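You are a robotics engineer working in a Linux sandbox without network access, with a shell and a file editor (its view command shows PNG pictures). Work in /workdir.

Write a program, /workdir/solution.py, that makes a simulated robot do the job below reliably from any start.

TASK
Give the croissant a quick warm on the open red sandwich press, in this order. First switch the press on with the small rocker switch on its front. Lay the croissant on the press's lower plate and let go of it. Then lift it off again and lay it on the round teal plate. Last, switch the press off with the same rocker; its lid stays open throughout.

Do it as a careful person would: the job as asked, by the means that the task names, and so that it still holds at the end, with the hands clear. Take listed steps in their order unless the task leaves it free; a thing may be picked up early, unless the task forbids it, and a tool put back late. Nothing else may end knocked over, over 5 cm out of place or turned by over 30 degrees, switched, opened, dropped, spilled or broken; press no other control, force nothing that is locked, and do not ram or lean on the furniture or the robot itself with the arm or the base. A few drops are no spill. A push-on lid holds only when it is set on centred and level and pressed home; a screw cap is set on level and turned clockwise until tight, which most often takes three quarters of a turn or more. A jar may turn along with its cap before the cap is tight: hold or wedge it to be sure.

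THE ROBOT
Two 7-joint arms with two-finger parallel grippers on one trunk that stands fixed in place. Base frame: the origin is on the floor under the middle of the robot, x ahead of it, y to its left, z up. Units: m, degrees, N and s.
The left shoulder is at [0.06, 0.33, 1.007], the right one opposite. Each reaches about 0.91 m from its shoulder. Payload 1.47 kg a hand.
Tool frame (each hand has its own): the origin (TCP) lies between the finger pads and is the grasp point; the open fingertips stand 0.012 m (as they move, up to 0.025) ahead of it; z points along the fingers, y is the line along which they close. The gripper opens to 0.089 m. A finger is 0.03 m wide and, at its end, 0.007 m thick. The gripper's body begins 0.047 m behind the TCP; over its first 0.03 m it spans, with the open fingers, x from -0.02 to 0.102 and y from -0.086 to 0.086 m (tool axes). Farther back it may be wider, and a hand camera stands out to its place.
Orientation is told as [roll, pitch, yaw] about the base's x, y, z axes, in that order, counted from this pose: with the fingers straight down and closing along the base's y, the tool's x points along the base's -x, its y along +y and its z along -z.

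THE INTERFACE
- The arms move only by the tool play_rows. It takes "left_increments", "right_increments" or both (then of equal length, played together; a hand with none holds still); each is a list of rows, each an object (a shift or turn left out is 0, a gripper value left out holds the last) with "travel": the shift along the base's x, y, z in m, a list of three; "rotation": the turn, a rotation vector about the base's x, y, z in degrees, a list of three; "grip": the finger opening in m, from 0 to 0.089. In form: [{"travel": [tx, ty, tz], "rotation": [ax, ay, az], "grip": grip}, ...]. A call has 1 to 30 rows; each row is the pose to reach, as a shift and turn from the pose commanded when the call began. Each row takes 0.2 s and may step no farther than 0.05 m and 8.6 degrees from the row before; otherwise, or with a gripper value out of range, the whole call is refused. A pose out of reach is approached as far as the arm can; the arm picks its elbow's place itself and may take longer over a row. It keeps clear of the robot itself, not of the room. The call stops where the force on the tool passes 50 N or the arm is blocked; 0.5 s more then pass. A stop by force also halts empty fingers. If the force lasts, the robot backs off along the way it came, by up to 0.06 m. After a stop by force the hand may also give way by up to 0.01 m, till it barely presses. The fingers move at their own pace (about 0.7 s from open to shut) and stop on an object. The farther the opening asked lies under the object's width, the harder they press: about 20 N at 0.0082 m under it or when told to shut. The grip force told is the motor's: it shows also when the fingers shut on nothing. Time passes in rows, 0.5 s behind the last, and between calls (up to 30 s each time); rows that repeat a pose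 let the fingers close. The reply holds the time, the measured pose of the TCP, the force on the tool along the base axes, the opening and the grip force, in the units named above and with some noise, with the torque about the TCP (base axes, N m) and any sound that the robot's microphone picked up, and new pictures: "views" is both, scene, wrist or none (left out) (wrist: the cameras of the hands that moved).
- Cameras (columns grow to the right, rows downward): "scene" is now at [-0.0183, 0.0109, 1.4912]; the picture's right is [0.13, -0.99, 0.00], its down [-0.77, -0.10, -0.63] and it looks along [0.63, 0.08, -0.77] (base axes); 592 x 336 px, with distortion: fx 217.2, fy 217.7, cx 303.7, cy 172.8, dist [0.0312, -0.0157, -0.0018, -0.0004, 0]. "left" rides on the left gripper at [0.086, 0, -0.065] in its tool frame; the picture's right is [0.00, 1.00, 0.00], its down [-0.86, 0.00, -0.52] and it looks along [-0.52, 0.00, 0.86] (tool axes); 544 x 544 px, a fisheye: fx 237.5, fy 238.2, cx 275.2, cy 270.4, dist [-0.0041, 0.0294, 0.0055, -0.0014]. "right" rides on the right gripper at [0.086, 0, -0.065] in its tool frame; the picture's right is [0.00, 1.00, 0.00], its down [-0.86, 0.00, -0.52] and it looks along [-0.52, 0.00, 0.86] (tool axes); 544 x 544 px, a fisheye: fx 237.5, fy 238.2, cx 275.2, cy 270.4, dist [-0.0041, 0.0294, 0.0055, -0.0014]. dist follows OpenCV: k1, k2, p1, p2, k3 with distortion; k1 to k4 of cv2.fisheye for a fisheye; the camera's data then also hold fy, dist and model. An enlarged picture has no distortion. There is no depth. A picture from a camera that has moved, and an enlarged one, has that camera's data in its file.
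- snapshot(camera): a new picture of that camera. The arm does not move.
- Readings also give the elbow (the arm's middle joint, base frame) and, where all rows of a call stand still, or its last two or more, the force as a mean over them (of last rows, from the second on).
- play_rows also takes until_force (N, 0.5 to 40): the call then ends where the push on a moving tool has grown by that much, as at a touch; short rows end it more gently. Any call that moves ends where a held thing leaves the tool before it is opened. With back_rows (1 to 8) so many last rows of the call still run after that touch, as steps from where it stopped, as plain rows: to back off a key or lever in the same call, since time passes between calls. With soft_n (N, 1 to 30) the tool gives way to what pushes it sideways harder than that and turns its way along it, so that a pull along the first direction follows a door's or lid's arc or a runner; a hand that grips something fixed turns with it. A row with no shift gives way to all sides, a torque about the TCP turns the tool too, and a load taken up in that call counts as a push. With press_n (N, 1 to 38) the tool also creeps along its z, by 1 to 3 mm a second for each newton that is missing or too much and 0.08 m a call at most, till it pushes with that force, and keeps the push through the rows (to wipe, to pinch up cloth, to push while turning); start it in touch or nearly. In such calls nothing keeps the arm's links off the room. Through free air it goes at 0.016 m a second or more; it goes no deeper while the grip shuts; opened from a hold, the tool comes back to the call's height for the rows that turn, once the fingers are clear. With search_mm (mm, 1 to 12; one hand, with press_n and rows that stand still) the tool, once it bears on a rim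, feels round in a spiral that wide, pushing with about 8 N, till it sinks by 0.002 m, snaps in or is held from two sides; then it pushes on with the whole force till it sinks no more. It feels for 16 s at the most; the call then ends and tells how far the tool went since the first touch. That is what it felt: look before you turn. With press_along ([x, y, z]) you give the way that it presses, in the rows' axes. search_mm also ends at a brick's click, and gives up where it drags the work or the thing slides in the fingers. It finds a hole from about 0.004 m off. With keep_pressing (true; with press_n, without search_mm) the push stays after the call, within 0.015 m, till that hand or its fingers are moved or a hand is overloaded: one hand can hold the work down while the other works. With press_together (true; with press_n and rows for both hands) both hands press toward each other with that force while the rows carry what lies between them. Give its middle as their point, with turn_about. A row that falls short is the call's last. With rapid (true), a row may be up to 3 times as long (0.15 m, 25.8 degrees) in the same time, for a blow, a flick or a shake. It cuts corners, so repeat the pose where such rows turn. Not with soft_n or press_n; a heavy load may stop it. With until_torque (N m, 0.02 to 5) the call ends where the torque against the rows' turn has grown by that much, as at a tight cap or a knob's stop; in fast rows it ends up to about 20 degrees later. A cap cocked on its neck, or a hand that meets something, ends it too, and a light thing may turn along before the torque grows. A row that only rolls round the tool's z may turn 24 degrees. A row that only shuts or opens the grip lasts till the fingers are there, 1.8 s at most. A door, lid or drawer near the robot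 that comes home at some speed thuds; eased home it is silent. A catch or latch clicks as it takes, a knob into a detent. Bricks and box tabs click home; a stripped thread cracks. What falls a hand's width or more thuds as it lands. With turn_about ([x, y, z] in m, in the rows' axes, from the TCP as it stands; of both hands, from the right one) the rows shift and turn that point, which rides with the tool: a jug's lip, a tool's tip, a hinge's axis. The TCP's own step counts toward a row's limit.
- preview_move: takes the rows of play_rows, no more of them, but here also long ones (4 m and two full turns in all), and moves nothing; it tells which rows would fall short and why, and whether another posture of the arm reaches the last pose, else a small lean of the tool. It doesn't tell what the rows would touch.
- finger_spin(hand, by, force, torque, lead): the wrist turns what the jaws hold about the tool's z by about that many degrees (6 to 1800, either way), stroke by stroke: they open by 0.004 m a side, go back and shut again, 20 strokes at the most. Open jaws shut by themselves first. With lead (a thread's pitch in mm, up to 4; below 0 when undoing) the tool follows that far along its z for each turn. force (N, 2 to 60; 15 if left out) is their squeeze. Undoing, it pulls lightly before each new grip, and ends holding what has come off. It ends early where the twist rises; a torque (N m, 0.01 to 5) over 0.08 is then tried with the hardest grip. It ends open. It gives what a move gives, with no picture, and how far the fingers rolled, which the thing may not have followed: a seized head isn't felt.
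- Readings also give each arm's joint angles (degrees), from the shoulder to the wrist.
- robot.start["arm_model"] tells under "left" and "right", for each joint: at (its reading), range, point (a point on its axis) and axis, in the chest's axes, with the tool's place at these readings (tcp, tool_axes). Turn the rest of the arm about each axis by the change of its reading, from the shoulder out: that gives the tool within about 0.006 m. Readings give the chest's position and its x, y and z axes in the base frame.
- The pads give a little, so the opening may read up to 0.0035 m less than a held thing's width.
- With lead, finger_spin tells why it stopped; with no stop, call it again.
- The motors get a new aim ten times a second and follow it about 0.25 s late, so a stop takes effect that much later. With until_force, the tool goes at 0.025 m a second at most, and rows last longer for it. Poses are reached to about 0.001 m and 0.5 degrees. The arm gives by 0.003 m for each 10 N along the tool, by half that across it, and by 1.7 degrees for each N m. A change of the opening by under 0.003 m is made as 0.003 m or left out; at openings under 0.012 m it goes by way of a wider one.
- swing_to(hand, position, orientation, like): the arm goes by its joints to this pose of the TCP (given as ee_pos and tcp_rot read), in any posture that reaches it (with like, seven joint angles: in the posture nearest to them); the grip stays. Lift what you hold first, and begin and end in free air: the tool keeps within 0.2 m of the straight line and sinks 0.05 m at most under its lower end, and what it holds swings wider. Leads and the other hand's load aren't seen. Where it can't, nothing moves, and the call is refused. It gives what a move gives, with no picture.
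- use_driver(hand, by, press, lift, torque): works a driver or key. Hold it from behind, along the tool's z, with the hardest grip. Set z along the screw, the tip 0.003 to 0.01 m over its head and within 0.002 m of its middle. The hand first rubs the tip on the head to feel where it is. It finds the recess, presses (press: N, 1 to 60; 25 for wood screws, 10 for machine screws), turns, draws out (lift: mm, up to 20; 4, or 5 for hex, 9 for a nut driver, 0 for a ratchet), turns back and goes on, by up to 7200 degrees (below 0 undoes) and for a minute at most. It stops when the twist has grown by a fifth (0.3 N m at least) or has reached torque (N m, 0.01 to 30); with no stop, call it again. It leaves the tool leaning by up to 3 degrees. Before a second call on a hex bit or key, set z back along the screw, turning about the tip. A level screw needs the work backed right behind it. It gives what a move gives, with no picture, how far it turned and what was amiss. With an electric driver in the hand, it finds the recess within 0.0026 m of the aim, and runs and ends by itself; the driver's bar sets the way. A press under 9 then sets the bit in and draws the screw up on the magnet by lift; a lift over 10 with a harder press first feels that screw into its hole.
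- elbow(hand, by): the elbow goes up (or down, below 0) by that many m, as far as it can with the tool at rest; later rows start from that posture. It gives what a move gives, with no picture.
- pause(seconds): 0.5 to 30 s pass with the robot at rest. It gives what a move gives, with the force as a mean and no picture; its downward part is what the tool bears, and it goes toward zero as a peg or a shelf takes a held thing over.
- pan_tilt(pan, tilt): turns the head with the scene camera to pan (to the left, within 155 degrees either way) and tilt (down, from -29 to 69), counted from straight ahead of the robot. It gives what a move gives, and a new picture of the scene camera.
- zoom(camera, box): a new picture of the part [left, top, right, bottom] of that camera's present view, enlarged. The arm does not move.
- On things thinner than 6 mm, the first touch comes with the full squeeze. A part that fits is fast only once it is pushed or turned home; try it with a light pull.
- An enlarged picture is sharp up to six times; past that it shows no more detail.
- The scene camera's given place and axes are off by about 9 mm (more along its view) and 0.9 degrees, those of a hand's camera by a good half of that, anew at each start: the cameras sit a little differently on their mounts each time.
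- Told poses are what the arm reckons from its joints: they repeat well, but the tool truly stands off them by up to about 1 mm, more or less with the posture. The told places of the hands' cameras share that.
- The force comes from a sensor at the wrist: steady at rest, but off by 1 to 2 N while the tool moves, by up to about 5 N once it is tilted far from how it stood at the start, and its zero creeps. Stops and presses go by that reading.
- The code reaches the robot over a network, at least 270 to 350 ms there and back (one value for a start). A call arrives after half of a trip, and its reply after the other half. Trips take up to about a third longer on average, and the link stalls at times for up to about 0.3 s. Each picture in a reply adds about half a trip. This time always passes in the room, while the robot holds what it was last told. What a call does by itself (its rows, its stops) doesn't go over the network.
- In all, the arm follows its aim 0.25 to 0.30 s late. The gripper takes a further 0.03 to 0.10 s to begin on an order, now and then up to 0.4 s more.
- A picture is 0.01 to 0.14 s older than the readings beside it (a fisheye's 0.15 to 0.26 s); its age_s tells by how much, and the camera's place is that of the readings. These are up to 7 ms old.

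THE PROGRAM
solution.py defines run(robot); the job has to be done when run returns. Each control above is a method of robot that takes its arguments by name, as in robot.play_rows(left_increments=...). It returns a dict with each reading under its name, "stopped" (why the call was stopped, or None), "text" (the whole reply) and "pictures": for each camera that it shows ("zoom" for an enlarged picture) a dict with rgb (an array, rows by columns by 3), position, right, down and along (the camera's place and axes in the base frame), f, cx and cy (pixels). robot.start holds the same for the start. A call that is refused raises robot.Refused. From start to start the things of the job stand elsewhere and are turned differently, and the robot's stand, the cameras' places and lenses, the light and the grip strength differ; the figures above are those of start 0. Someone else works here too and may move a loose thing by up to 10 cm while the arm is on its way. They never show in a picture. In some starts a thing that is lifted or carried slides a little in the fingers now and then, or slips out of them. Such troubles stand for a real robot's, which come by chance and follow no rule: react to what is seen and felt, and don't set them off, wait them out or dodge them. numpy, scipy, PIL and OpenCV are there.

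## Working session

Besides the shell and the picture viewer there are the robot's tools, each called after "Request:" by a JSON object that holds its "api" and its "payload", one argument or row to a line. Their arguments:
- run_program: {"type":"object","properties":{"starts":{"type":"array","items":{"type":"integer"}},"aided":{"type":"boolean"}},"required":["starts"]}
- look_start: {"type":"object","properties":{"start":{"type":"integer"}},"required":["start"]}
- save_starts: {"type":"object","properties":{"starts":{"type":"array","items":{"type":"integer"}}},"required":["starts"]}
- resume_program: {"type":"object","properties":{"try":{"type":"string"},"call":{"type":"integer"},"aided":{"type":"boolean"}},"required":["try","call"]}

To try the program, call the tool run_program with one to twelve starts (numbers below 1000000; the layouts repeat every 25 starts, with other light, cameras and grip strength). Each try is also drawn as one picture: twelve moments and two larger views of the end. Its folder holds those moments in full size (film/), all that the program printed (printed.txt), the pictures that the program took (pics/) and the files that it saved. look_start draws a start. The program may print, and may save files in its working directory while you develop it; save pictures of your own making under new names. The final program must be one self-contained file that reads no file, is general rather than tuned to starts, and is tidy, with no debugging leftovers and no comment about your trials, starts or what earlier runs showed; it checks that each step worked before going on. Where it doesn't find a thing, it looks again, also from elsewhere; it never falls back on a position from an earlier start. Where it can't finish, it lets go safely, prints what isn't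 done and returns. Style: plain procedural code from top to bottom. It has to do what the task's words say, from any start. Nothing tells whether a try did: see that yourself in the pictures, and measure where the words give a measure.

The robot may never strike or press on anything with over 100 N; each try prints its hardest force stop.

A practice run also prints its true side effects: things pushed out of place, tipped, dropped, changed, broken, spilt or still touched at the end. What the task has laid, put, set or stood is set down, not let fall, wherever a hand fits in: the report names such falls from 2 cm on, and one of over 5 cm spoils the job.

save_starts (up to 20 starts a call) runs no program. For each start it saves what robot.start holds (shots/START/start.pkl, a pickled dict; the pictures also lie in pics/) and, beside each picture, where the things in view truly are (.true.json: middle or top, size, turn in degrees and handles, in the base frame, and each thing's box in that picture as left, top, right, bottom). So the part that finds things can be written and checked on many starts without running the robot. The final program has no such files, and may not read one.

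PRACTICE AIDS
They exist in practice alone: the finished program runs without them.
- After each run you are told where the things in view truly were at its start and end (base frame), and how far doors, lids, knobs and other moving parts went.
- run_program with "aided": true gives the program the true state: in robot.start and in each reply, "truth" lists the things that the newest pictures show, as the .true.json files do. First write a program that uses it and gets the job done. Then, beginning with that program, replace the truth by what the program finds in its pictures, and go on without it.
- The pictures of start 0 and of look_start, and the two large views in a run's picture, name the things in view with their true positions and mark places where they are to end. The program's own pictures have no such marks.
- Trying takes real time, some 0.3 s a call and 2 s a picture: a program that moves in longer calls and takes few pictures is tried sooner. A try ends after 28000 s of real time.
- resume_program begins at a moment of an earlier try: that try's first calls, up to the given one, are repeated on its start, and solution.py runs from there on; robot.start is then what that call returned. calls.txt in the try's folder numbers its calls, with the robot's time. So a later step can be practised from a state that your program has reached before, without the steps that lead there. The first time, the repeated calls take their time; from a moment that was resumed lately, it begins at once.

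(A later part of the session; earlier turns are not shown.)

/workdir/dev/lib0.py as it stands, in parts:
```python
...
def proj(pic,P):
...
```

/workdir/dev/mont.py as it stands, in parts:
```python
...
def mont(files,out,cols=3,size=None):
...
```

Request:
{"api": "run_program", "payload": {
  "starts": [100,104,105,113,117,119,122,123],
  "aided": true
}}

```text
start 100: the program ran to its end; ended at 15 s after 9 calls; force stops 0; side effects: none; picture: runs/007_start100/film.png
truly, at the start (base frame, m): sandwich press switch middle [0.699, -0.11, 0.928], turned to -7.0 degrees (shut -7.0, open 7.0); croissant middle [0.568, -0.267, 0.927], turned -62.0 degrees; second sandwich press plate top [0.819, 0.0, 0.958], turned -90.0 degrees; teal plate middle [0.695, 0.272, 0.908], turned -5.0 degrees
truly, at the end (base frame, m): sandwich press switch middle [0.699, -0.11, 0.928], turned to -7.0 degrees (shut -7.0, open 7.0); croissant middle [0.568, -0.267, 0.927], turned -62.0 degrees; second sandwich press plate top [0.819, 0.0, 0.958], turned -90.0 degrees; teal plate middle [0.695, 0.272, 0.908], turned -5.0 degrees; mini oven door middle [0.697, -0.611, 1.043], turned to -0.0 degrees (shut 0.0, open 88.0); toaster browning dial middle [0.671, 0.47, 0.938], turned to 100.0 degrees (shut 0.0, open 250.0)
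truly, parts that move: sandwich press switch turns from -7 (shut) to 7 (open) degrees: -7 at the start, -7 to -7 on the way, -7 at the end; toaster browning dial turns from 0 (shut) to 250 (open) degrees: 100 at the start, 100 to 100 on the way, 100 at the end; toaster cancel button slides from 0 (shut) to 2 (open) mm: -0 at the start, -0 to -0 on the way, -0 at the end; mini oven door turns from 0 (shut) to 88 (open) degrees: -0 at the start, -0 to -0 on the way, -0 at the end; sandwich press plate turns from 0 (shut) to 100 (open) degrees: 100 at the start, 100 to 100 on the way, 100 at the end
left 3.3 None [0.3803, 0.4203, 1.2198] [0.3, 45.2, 175.2] F [-0.4, 0.0, -1.8] w 0.0888 0.1 [-8.3, -56.4, -10.7, 136.2, 8.5, 57.6, -24.6]
right 6.5 None [0.3805, -0.4196, 1.2201] [-0.1, 45.2, -175.3] F [-0.4, 0.0, 0.4] w 0.0888 0.0 [-6.6, -56.8, -11.4, 136.3, 6.6, 57.4, -22.7]
view 12.3 None [0.5783, -0.0807, 1.0402] [-0.1, 39.6, -179.8] F [0.0, -0.3, 0.3] w 0.0 22.5 [-45.3, -9.4, 72.3, 122.8, -21.2, 26.3, 45.6]
cview 14.9 None [0.4882, -0.2767, 1.0597] [0.1, 45.3, -172.9] F [-0.3, 0.2, 0.6] w 0.0888 0.0 [0.4, -37.6, 7.7, 155.1, 12.3, 17.2, -8.9]
mini oven door [-0.122 -0.611  1.043] None

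start 104: the program ran to its end; ended at 16 s after 9 calls; force stops 0; side effects: none; picture: runs/007_start104/film.png
truly, at the start (base frame, m): sandwich press switch middle [0.699, -0.16, 0.928], turned to -7.0 degrees (shut -7.0, open 7.0); croissant middle [0.845, -0.263, 0.927], turned 1.0 degrees; second sandwich press plate top [0.819, -0.05, 0.958], turned -90.0 degrees; teal plate middle [0.777, 0.244, 0.908], turned -173.0 degrees
truly, at the end (base frame, m): sandwich press switch middle [0.699, -0.16, 0.928], turned to -7.0 degrees (shut -7.0, open 7.0); croissant middle [0.845, -0.263, 0.927], turned 1.0 degrees; second sandwich press plate top [0.819, -0.05, 0.958], turned -90.0 degrees; teal plate middle [0.777, 0.244, 0.908], turned -173.0 degrees; sandwich press middle [0.836, -0.05, 0.934], turned -90.0 degrees; sandwich press plug middle [1.087, -0.25, 1.06], turned -90.0 degrees; sandwich press cord middle [1.04, -0.185, 0.928]; sandwich press plate middle [0.999, -0.05, 1.106], turned to 100.0 degrees (shut 0.0, open 100.0); mini oven door middle [0.697, -0.661, 1.043], turned to -0.0 degrees (shut 0.0, open 88.0); toaster browning dial middle [0.671, 0.42, 0.938], turned to 100.0 degrees (shut 0.0, open 250.0); toaster lever middle [0.781, 0.45, 1.026], slid to -0.0 (shut 0.0, open 0.076)
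truly, parts that move: sandwich press switch turns from -7 (shut) to 7 (open) degrees: -7 at the start, -7 to -7 on the way, -7 at the end; toaster browning dial turns from 0 (shut) to 250 (open) degrees: 100 at the start, 100 to 100 on the way, 100 at the end; toaster lever slides from 0 (shut) to 76 (open) mm: -0 at the start, -0 to -0 on the way, -0 at the end; mini oven door turns from 0 (shut) to 88 (open) degrees: -0 at the start, -0 to -0 on the way, -0 at the end; toaster cancel button slides from 0 (shut) to 2 (open) mm: -0 at the start, -0 to -0 on the way, -0 at the end; sandwich press plate turns from 0 (shut) to 100 (open) degrees: 100 at the start, 100 to 100 on the way, 100 at the end
left 3.2 None [0.3797, 0.4204, 1.2201] [0.3, 45.1, 175.2] F [-1.5, -1.4, 0.9] w 0.0887 0.1 [-8.2, -56.4, -10.8, 136.1, 8.4, 57.8, -24.4]
right 6.5 None [0.3796, -0.42, 1.22] [0.2, 44.9, -175.0] F [-0.1, 0.2, 0.4] w 0.0887 0.1 [-5.3, -57.0, -11.9, 136.2, 5.2, 57.6, -21.8]
view 12.3 None [0.5795, -0.1296, 1.0401] [-0.1, 40.2, -180.0] F [0.1, 0.3, 0.1] w 0.0 19.2 [-29.7, -11.4, 51.6, 128.5, -17.2, 22.2, 38.0]
cview 15.0 None [0.7657, -0.2697, 1.0601] [0.0, 44.7, -175.1] F [0.6, 0.8, 0.8] w 0.0887 0.0 [-35.5, 25.0, 46.2, 96.9, -38.8, 23.5, 25.6]
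mini oven door [-0.122 -0.611  1.043] None

start 105: the program ran to its end; ended at 17 s after 9 calls; force stops 0; side effects: none; picture: runs/007_start105/film.png
truly, at the start (base frame, m): sandwich press switch middle [0.643, 0.346, 0.928], turned to -7.0 degrees (shut -7.0, open 7.0); croissant middle [0.755, 0.147, 0.927], turned 79.0 degrees; second sandwich press plate top [0.65, 0.508, 0.958], turned -45.0 degrees; teal plate middle [0.438, 0.705, 0.908], turned 46.0 degrees
truly, at the end (base frame, m): sandwich press switch middle [0.643, 0.346, 0.928], turned to -7.0 degrees (shut -7.0, open 7.0); croissant middle [0.755, 0.147, 0.927], turned 79.0 degrees; second sandwich press plate top [0.65, 0.508, 0.958], turned -45.0 degrees; teal plate middle [0.438, 0.705, 0.908], turned 46.0 degrees; mini oven door middle [0.996, -0.01, 1.043], turned to -0.0 degrees (shut 0.0, open 88.0); sandwich press middle [0.662, 0.52, 0.934], turned -45.0 degrees
truly, parts that move: sandwich press switch turns from -7 (shut) to 7 (open) degrees: -7 at the start, -7 to -7 on the way, -7 at the end; sandwich press plate turns from 0 (shut) to 100 (open) degrees: 100 at the start, 100 to 100 on the way, 100 at the end; mini oven door turns from 0 (shut) to 88 (open) degrees: -0 at the start, -0 to -0 on the way, -0 at the end
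left 4.3 None [0.3797, 0.4196, 1.2199] [0.0, 45.0, 175.1] F [0.4, 1.0, 0.0] w 0.0889 0.0 [-8.1, -56.5, -10.6, 136.2, 8.0, 57.8, -24.0]
right 7.7 None [0.3792, -0.4203, 1.2202] [-0.4, 45.0, -175.3] F [-1.1, -0.9, 2.3] w 0.0889 0.2 [3.2, -58.7, -16.1, 136.1, -2.9, 57.6, -15.1]
view 13.0 None [0.5367, 0.2823, 1.0399] [0.3, 40.0, -134.9] F [0.0, 1.1, 0.5] w 0.0 22.1 [-54.8, -35.9, 63.4, 131.7, -0.4, 40.9, 56.0]
cview 16.3 None [0.678, 0.167, 1.0603] [-0.2, 45.0, 165.2] F [0.8, 0.3, 0.2] w 0.0889 0.0 [-52.6, 15.0, 69.5, 114.1, -38.1, 18.1, 27.6]
mini oven door [-0.122 -0.611  1.043] None

start 113: the program ran to its end; ended at 16 s after 9 calls; force stops 0; side effects: none; picture: runs/007_start113/film.png
truly, at the start (base frame, m): sandwich press switch middle [0.699, -0.11, 0.928], turned to -7.0 degrees (shut -7.0, open 7.0); croissant middle [0.845, -0.322, 0.927], turned -82.0 degrees; second sandwich press plate top [0.819, 0.0, 0.958], turned -90.0 degrees; teal plate middle [0.593, 0.28, 0.908], turned 101.0 degrees
truly, at the end (base frame, m): sandwich press switch middle [0.699, -0.11, 0.928], turned to -7.0 degrees (shut -7.0, open 7.0); croissant middle [0.845, -0.322, 0.927], turned -82.0 degrees; second sandwich press plate top [0.819, 0.0, 0.958], turned -90.0 degrees; teal plate middle [0.593, 0.28, 0.908], turned 101.0 degrees; mini oven door middle [0.697, -0.611, 1.043], turned to -0.0 degrees (shut 0.0, open 88.0); sandwich press plug middle [1.087, -0.2, 1.06], turned -90.0 degrees; sandwich press middle [0.836, 0.0, 0.934], turned -90.0 degrees; sandwich press cord middle [1.04, -0.135, 0.928]; sandwich press plate middle [0.999, 0.0, 1.106], turned to 100.0 degrees (shut 0.0, open 100.0); toaster browning dial middle [0.671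, 0.47, 0.938], turned to 100.0 degrees (shut 0.0, open 250.0)
truly, parts that move: sandwich press switch turns from -7 (shut) to 7 (open) degrees: -7 at the start, -7 to -7 on the way, -7 at the end; toaster browning dial turns from 0 (shut) to 250 (open) degrees: 100 at the start, 100 to 100 on the way, 100 at the end; toaster cancel button slides from 0 (shut) to 2 (open) mm: -0 at the start, -0 to -0 on the way, -0 at the end; mini oven door turns from 0 (shut) to 88 (open) degrees: -0 at the start, -0 to -0 on the way, -0 at the end; sandwich press plate turns from 0 (shut) to 100 (open) degrees: 100 at the start, 100 to 100 on the way, 100 at the end
left 3.2 None [0.3796, 0.4202, 1.2198] [0.1, 45.1, 175.1] F [-0.4, -0.1, 0.9] w 0.0889 0.1 [-7.9, -56.6, -10.8, 136.2, 7.9, 57.7, -24.0]
right 6.5 None [0.3798, -0.4203, 1.2202] [-0.3, 45.1, -175.2] F [0.0, 0.0, -0.2] w 0.0889 0.0 [-6.3, -56.8, -11.7, 136.1, 6.6, 57.7, -22.9]
view 12.1 None [0.5789, -0.0783, 1.0404] [0.1, 39.9, -179.7] F [0.0, 0.1, 0.1] w 0.0 20.0 [-46.6, -9.2, 73.7, 122.5, -22.2, 26.4, 46.5]
cview 15.0 None [0.7658, -0.3237, 1.0592] [0.0, 44.8, -179.5] F [0.1, 0.5, 0.0] w 0.0886 0.1 [-49.1, 30.4, 58.9, 96.2, -52.0, 27.8, 33.3]
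mini oven door [-0.122 -0.611  1.043] None

start 117: the program ran to its end; ended at 15 s after 9 calls; force stops 0; side effects: none; picture: runs/007_start117/film.png
truly, at the start (base frame, m): sandwich press switch middle [0.749, -0.21, 0.928], turned to -7.0 degrees (shut -7.0, open 7.0); croissant middle [0.64, -0.24, 0.927], turned -106.0 degrees; second sandwich press plate top [0.869, -0.1, 0.958], turned -90.0 degrees; teal plate middle [0.878, 0.184, 0.908], turned 86.0 degrees
truly, at the end (base frame, m): sandwich press switch middle [0.749, -0.21, 0.928], turned to -7.0 degrees (shut -7.0, open 7.0); croissant middle [0.64, -0.24, 0.927], turned -106.0 degrees; second sandwich press plate top [0.869, -0.1, 0.958], turned -90.0 degrees; teal plate middle [0.878, 0.184, 0.908], turned 86.0 degrees; sandwich press middle [0.886, -0.1, 0.934], turned -90.0 degrees; toaster browning dial middle [0.721, 0.37, 0.938], turned to 100.0 degrees (shut 0.0, open 250.0)
truly, parts that move: sandwich press switch turns from -7 (shut) to 7 (open) degrees: -7 at the start, -7 to -7 on the way, -7 at the end; toaster browning dial turns from 0 (shut) to 250 (open) degrees: 100 at the start, 100 to 100 on the way, 100 at the end; toaster cancel button slides from 0 (shut) to 2 (open) mm: -0 at the start, -0 to -0 on the way, -0 at the end; sandwich press plate turns from 0 (shut) to 100 (open) degrees: 100 at the start, 100 to 100 on the way, 100 at the end
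left 3.4 None [0.3797, 0.4199, 1.2203] [0.2, 44.8, 175.2] F [-1.0, -0.4, 0.1] w 0.0888 0.0 [-8.4, -56.3, -10.6, 135.9, 8.3, 58.1, -24.3]
right 6.7 None [0.3802, -0.42, 1.2198] [-0.1, 45.2, -175.0] F [0.2, -0.5, 0.1] w 0.0888 0.2 [-1.1, -57.8, -14.1, 136.4, 1.4, 57.1, -18.8]
view 12.7 None [0.6289, -0.1793, 1.0394] [0.0, 39.9, -180.0] F [-0.2, -0.4, -0.3] w 0.0 17.7 [-14.3, -1.6, 30.0, 122.6, -25.8, 22.0, 36.9]
cview 14.7 None [0.5605, -0.2528, 1.0608] [-0.5, 45.0, -171.7] F [-0.3, 0.1, -0.4] w 0.0888 0.1 [1.0, -20.5, 8.3, 142.6, 9.8, 12.8, -7.1]

start 119: the program ran to its end; ended at 16 s after 9 calls; force stops 0; side effects: none; picture: runs/007_start119/film.png
truly, at the start (base frame, m): sandwich press switch middle [0.749, -0.16, 0.928], turned to -7.0 degrees (shut -7.0, open 7.0); croissant middle [0.931, -0.337, 0.927], turned 160.0 degrees; second sandwich press plate top [0.869, -0.05, 0.958], turned -90.0 degrees; teal plate middle [0.766, 0.242, 0.908], turned 82.0 degrees
truly, at the end (base frame, m): sandwich press switch middle [0.749, -0.16, 0.928], turned to -7.0 degrees (shut -7.0, open 7.0); croissant middle [0.931, -0.337, 0.927], turned 160.0 degrees; second sandwich press plate top [0.869, -0.05, 0.958], turned -90.0 degrees; teal plate middle [0.766, 0.242, 0.908], turned 82.0 degrees; sandwich press plug middle [1.137, -0.25, 1.06], turned -90.0 degrees; sandwich press cord middle [1.09, -0.185, 0.928]; sandwich press middle [0.886, -0.05, 0.934], turned -90.0 degrees; mini oven door middle [0.747, -0.661, 1.043], turned to -0.0 degrees (shut 0.0, open 88.0); sandwich press plate middle [1.049, -0.05, 1.106], turned to 100.0 degrees (shut 0.0, open 100.0); toaster browning dial middle [0.721, 0.42, 0.938], turned to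 100.0 degrees (shut 0.0, open 250.0)
truly, parts that move: sandwich press switch turns from -7 (shut) to 7 (open) degrees: -7 at the start, -7 to -7 on the way, -7 at the end; toaster browning dial turns from 0 (shut) to 250 (open) degrees: 100 at the start, 100 to 100 on the way, 100 at the end; toaster cancel button slides from 0 (shut) to 2 (open) mm: -0 at the start, -0 to -0 on the way, -0 at the end; sandwich press plate turns from 0 (shut) to 100 (open) degrees: 100 at the start, 100 to 100 on the way, 100 at the end; mini oven door turns from 0 (shut) to 88 (open) degrees: -0 at the start, -0 to -0 on the way, -0 at the end
left 3.3 None [0.3797, 0.42, 1.2203] [0.3, 45.0, 175.2] F [0.0, -0.3, -0.2] w 0.0888 0.1 [-7.9, -56.3, -10.9, 136.0, 8.1, 57.9, -24.1]
right 6.6 None [0.3797, -0.4198, 1.2196] [-0.3, 44.9, -175.6] F [0.8, 0.4, 0.0] w 0.0888 0.0 [-4.9, -57.0, -12.2, 136.2, 4.9, 57.5, -21.2]
view 12.4 None [0.6292, -0.1293, 1.0415] [0.2, 40.3, -179.6] F [0.6, 0.4, 0.1] w 0.0 22.3 [-24.4, 2.7, 46.4, 117.6, -36.3, 26.6, 48.8]
cview 15.4 None [0.8513, -0.3377, 1.0593] [-0.1, 44.6, 179.8] F [0.7, 0.5, 0.4] w 0.0888 0.1 [-25.9, 42.0, 38.6, 69.9, -40.0, 33.2, 20.4]
mini oven door [-0.122 -0.611  1.043] None

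start 122: the program ran to its end; ended at 15 s after 9 calls; force stops 0; side effects: none; picture: runs/007_start122/film.png
truly, at the start (base frame, m): sandwich press switch middle [0.699, -0.11, 0.928], turned to -7.0 degrees (shut -7.0, open 7.0); croissant middle [0.607, -0.124, 0.927], turned 109.0 degrees; second sandwich press plate top [0.819, 0.0, 0.958], turned -90.0 degrees; teal plate middle [0.789, 0.294, 0.908], turned -7.0 degrees
truly, at the end (base frame, m): sandwich press switch middle [0.699, -0.11, 0.928], turned to -7.0 degrees (shut -7.0, open 7.0); croissant middle [0.607, -0.124, 0.927], turned 109.0 degrees; second sandwich press plate top [0.819, 0.0, 0.958], turned -90.0 degrees; teal plate middle [0.789, 0.294, 0.908], turned -7.0 degrees; sandwich press middle [0.836, 0.0, 0.934], turned -90.0 degrees; toaster browning dial middle [0.671, 0.47, 0.938], turned to 100.0 degrees (shut 0.0, open 250.0); toaster cancel button middle [0.675, 0.53, 0.938], slid to -0.0 (shut 0.0, open 0.002)
truly, parts that move: sandwich press switch turns from -7 (shut) to 7 (open) degrees: -7 at the start, -7 to -7 on the way, -7 at the end; toaster browning dial turns from 0 (shut) to 250 (open) degrees: 100 at the start, 100 to 100 on the way, 100 at the end; toaster cancel button slides from 0 (shut) to 2 (open) mm: -0 at the start, -0 to -0 on the way, -0 at the end; mini oven door turns from 0 (shut) to 88 (open) degrees: -0 at the start, -0 to -0 on the way, -0 at the end; sandwich press plate turns from 0 (shut) to 100 (open) degrees: 100 at the start, 100 to 100 on the way, 100 at the end
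left 3.2 None [0.38, 0.4201, 1.2202] [0.4, 44.8, 175.3] F [-0.5, 0.5, 0.4] w 0.0889 0.1 [-8.8, -56.0, -10.5, 135.8, 8.9, 58.2, -24.7]
right 6.6 None [0.3798, -0.4204, 1.2201] [-0.1, 44.9, -175.1] F [0.0, -0.1, 0.2] w 0.0889 0.0 [-4.5, -56.9, -12.5, 136.0, 4.6, 57.7, -21.4]
view 12.2 None [0.5793, -0.0793, 1.0404] [0.1, 40.2, -179.9] F [0.1, -0.5, 0.3] w 0.0 18.0 [-41.7, -7.2, 69.3, 122.4, -27.0, 27.0, 50.1]
cview 14.3 None [0.5318, -0.1531, 1.0596] [-0.3, 45.1, -159.6] F [0.1, -0.1, 0.3] w 0.0889 0.1 [5.2, -21.4, 16.4, 142.8, 19.3, 13.2, -14.5]
mini oven door [-0.122 -0.611  1.043] None

start 123: the program ran to its end; ended at 18 s after 9 calls; force stops 0; side effects: none; picture: runs/007_start123/film.png
truly, at the start (base frame, m): sandwich press switch middle [0.699, -0.16, 0.928], turned to -7.0 degrees (shut -7.0, open 7.0); croissant middle [0.632, -0.55, 0.927], turned 90.0 degrees; second sandwich press plate top [0.819, -0.05, 0.958], turned -90.0 degrees; teal plate middle [0.734, 0.229, 0.908], turned -170.0 degrees
truly, at the end (base frame, m): sandwich press switch middle [0.699, -0.16, 0.928], turned to -7.0 degrees (shut -7.0, open 7.0); croissant middle [0.632, -0.55, 0.927], turned 90.0 degrees; second sandwich press plate top [0.819, -0.05, 0.958], turned -90.0 degrees; teal plate middle [0.734, 0.229, 0.908], turned -170.0 degrees; mini oven door middle [0.697, -0.661, 1.043], turned to -0.0 degrees (shut 0.0, open 88.0); mini oven temperature dial middle [0.683, -0.881, 1.092], turned to -0.0 degrees (shut 0.0, open 270.0); mini oven timer dial middle [0.683, -0.881, 0.994], turned to 0.0 degrees (shut 0.0, open 270.0); toaster browning dial middle [0.671, 0.42, 0.938], turned to 100.0 degrees (shut 0.0, open 250.0); utensil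 drawer middle [0.676, -0.7, 0.71], slid to 0.0 (shut 0.0, open 0.42); toaster lever middle [0.781, 0.45, 1.026], slid to -0.0 (shut 0.0, open 0.076)
truly, parts that move: sandwich press switch turns from -7 (shut) to 7 (open) degrees: -7 at the start, -7 to -7 on the way, -7 at the end; toaster browning dial turns from 0 (shut) to 250 (open) degrees: 100 at the start, 100 to 100 on the way, 100 at the end; toaster cancel button slides from 0 (shut) to 2 (open) mm: -0 at the start, -0 to -0 on the way, -0 at the end; toaster lever slides from 0 (shut) to 76 (open) mm: -0 at the start, -0 to -0 on the way, -0 at the end; mini oven door turns from 0 (shut) to 88 (open) degrees: -0 at the start, -0 to -0 on the way, -0 at the end; sandwich press plate turns from 0 (shut) to 100 (open) degrees: 100 at the start, 100 to 100 on the way, 100 at the end; utensil drawer slides from 0 (shut) to 420 (open) mm: 0 at the start, 0 to 0 on the way, 0 at the end; mini oven temperature dial turns from 0 (shut) to 270 (open) degrees: -0 at the start, -0 to -0 on the way, -0 at the end
left 3.2 None [0.38, 0.4202, 1.2205] [0.0, 45.0, 175.1] F [0.2, -0.2, -0.4] w 0.0888 0.0 [-8.1, -56.5, -10.7, 136.0, 8.0, 57.8, -24.1]
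right 6.5 None [0.3795, -0.4206, 1.2198] [-0.4, 45.1, -175.3] F [0.2, 0.1, -0.1] w 0.0888 0.0 [-4.6, -57.1, -12.6, 136.3, 4.9, 57.5, -21.6]
view 12.8 None [0.5796, -0.1294, 1.0402] [0.3, 39.9, -179.8] F [0.2, 0.2, 0.0] w 0.0 22.7 [-28.9, -10.9, 50.9, 128.0, -18.2, 23.1, 38.6]
cview 17.0 None [0.5577, -0.5208, 1.0602] [0.5, 44.8, 159.5] F [0.5, 0.7, -0.2] w 0.0888 0.1 [-23.5, -14.8, 2.6, 137.9, 1.5, 12.1, -1.3]
mini oven door [-0.122 -0.611  1.043] None
mini oven temperature dial [-0.136 -0.831  1.092] None
mini oven timer dial [-0.136 -0.831  0.994] None
```

```bash
cd /workdir; cat > /tmp/v.py <<'E'
import sys,glob; sys.path.insert(0,'/workdir/dev')
from lib0 import *; from mont import mont
ims=[]
for s in (105,113,123):
    data,T=pickle.load(open(f'runs/007_start{s}/data.pkl','rb'))
    ims+=[d[2]['rgb'][:,:,::-1] for d in data]
mont(ims,'/tmp/m.png',5,0.68)
E
python3 /tmp/v.py
```

```text
(no output)
```

View /tmp/m.png

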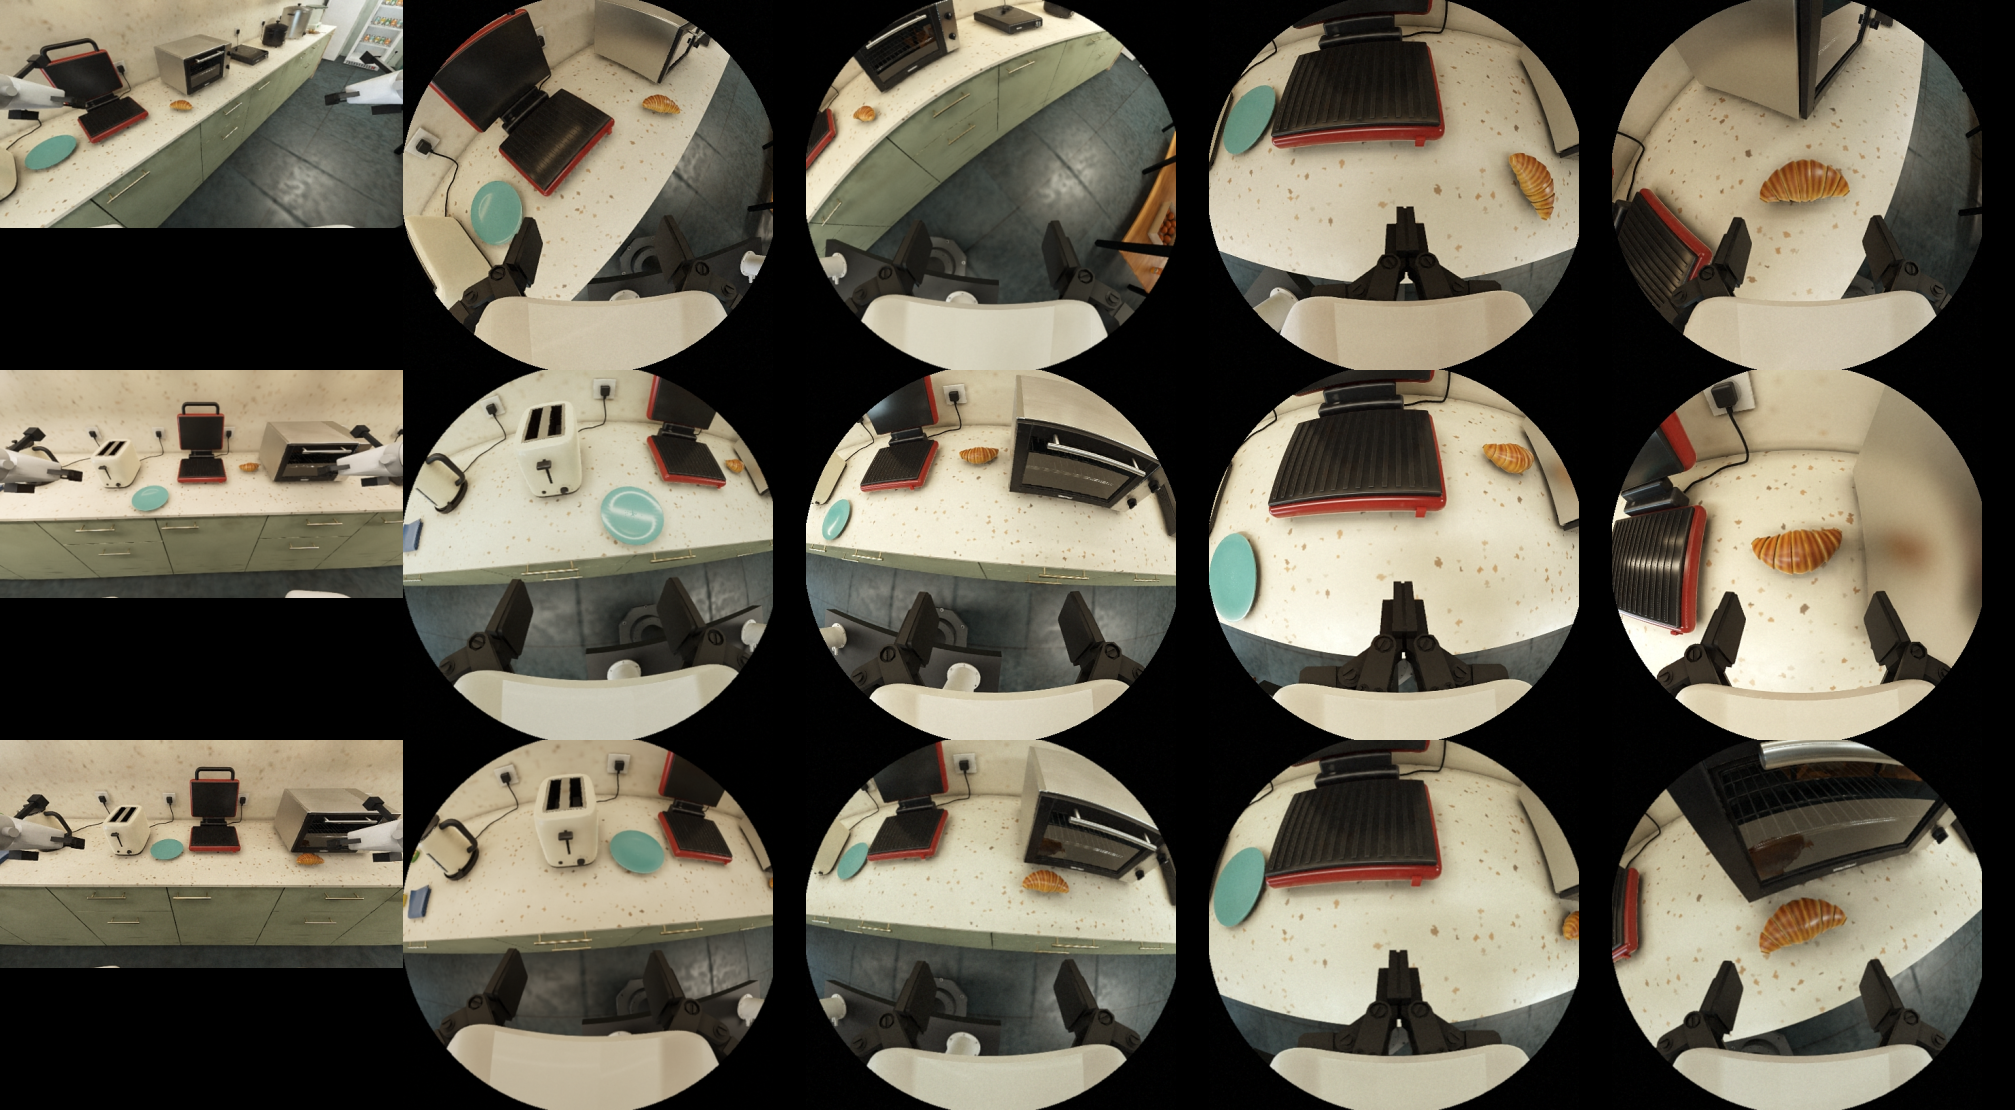

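```bash
cd /workdir; cat > /tmp/v.py <<'E'
import sys,glob; sys.path.insert(0,'/workdir/dev')
from lib0 import *; from mont import mont
ims=[]
def rect(pic,T,z,u0,u1,v0,v1,res,grid):
    pp=T['second sandwich press plate']; Rp=Rot.from_euler('z',pp['yaw']+90,degrees=True).as_matrix(); O=np.array(pp['top'][:2]+[0])
    V,U=np.meshgrid(np.arange(v1,v0,-res),np.arange(u1,u0,-res))
    P=O+np.stack([U,V,U*0+z],-1).reshape(-1,3)@Rp.T
    uv=proj(pic,P).astype(np.float32).reshape(*U.shape,2)
    im=cv2.remap(pic['rgb'][:,:,::-1],uv[...,0],uv[...,1],cv2.INTER_LINEAR)
    im=(255*(im/255.)**0.7).astype(np.uint8)
    for v in np.arange(np.ceil(v0/grid)*grid,v1,grid):
        x=int(round((v1-v)/res)); im[::3,min(x,im.shape[1]-1)]=(0,255,0); cv2.putText(im,'%d'%round(v*1000),(x+2,12),0,0.4,(255,0,0))
    for u in np.arange(np.ceil(u0/grid)*grid,u1,grid):
        y=int(round((u1-u)/res)); im[min(y,im.shape[0]-1),::3]=(0,255,0); cv2.putText(im,'%d'%round(u*1000),(2,y-2),0,0.4,(255,0,0))
    return im
for s in (113,119):
    data,T=pickle.load(open(f'runs/007_start{s}/data.pkl','rb'))
    ims+=[rect(data[3][2],T,0.928 if s==113 else 0.955,-0.16,0.16,-0.2,0.2,0.0005,0.05)]
for s,k in ((113,2),(123,1)):
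    data,T=pickle.load(open(f'runs/007_start{s}/data.pkl','rb'))
    ims+=[rect(data[k][2],T,0.9,-0.4,0.35,*((-0.9,0.1) if k==2 else (-0.1,0.9)),0.00125,0.1)]
mont(ims,'/tmp/m.png',2)
E
python3 /tmp/v.py
```

```text
(no output)
```

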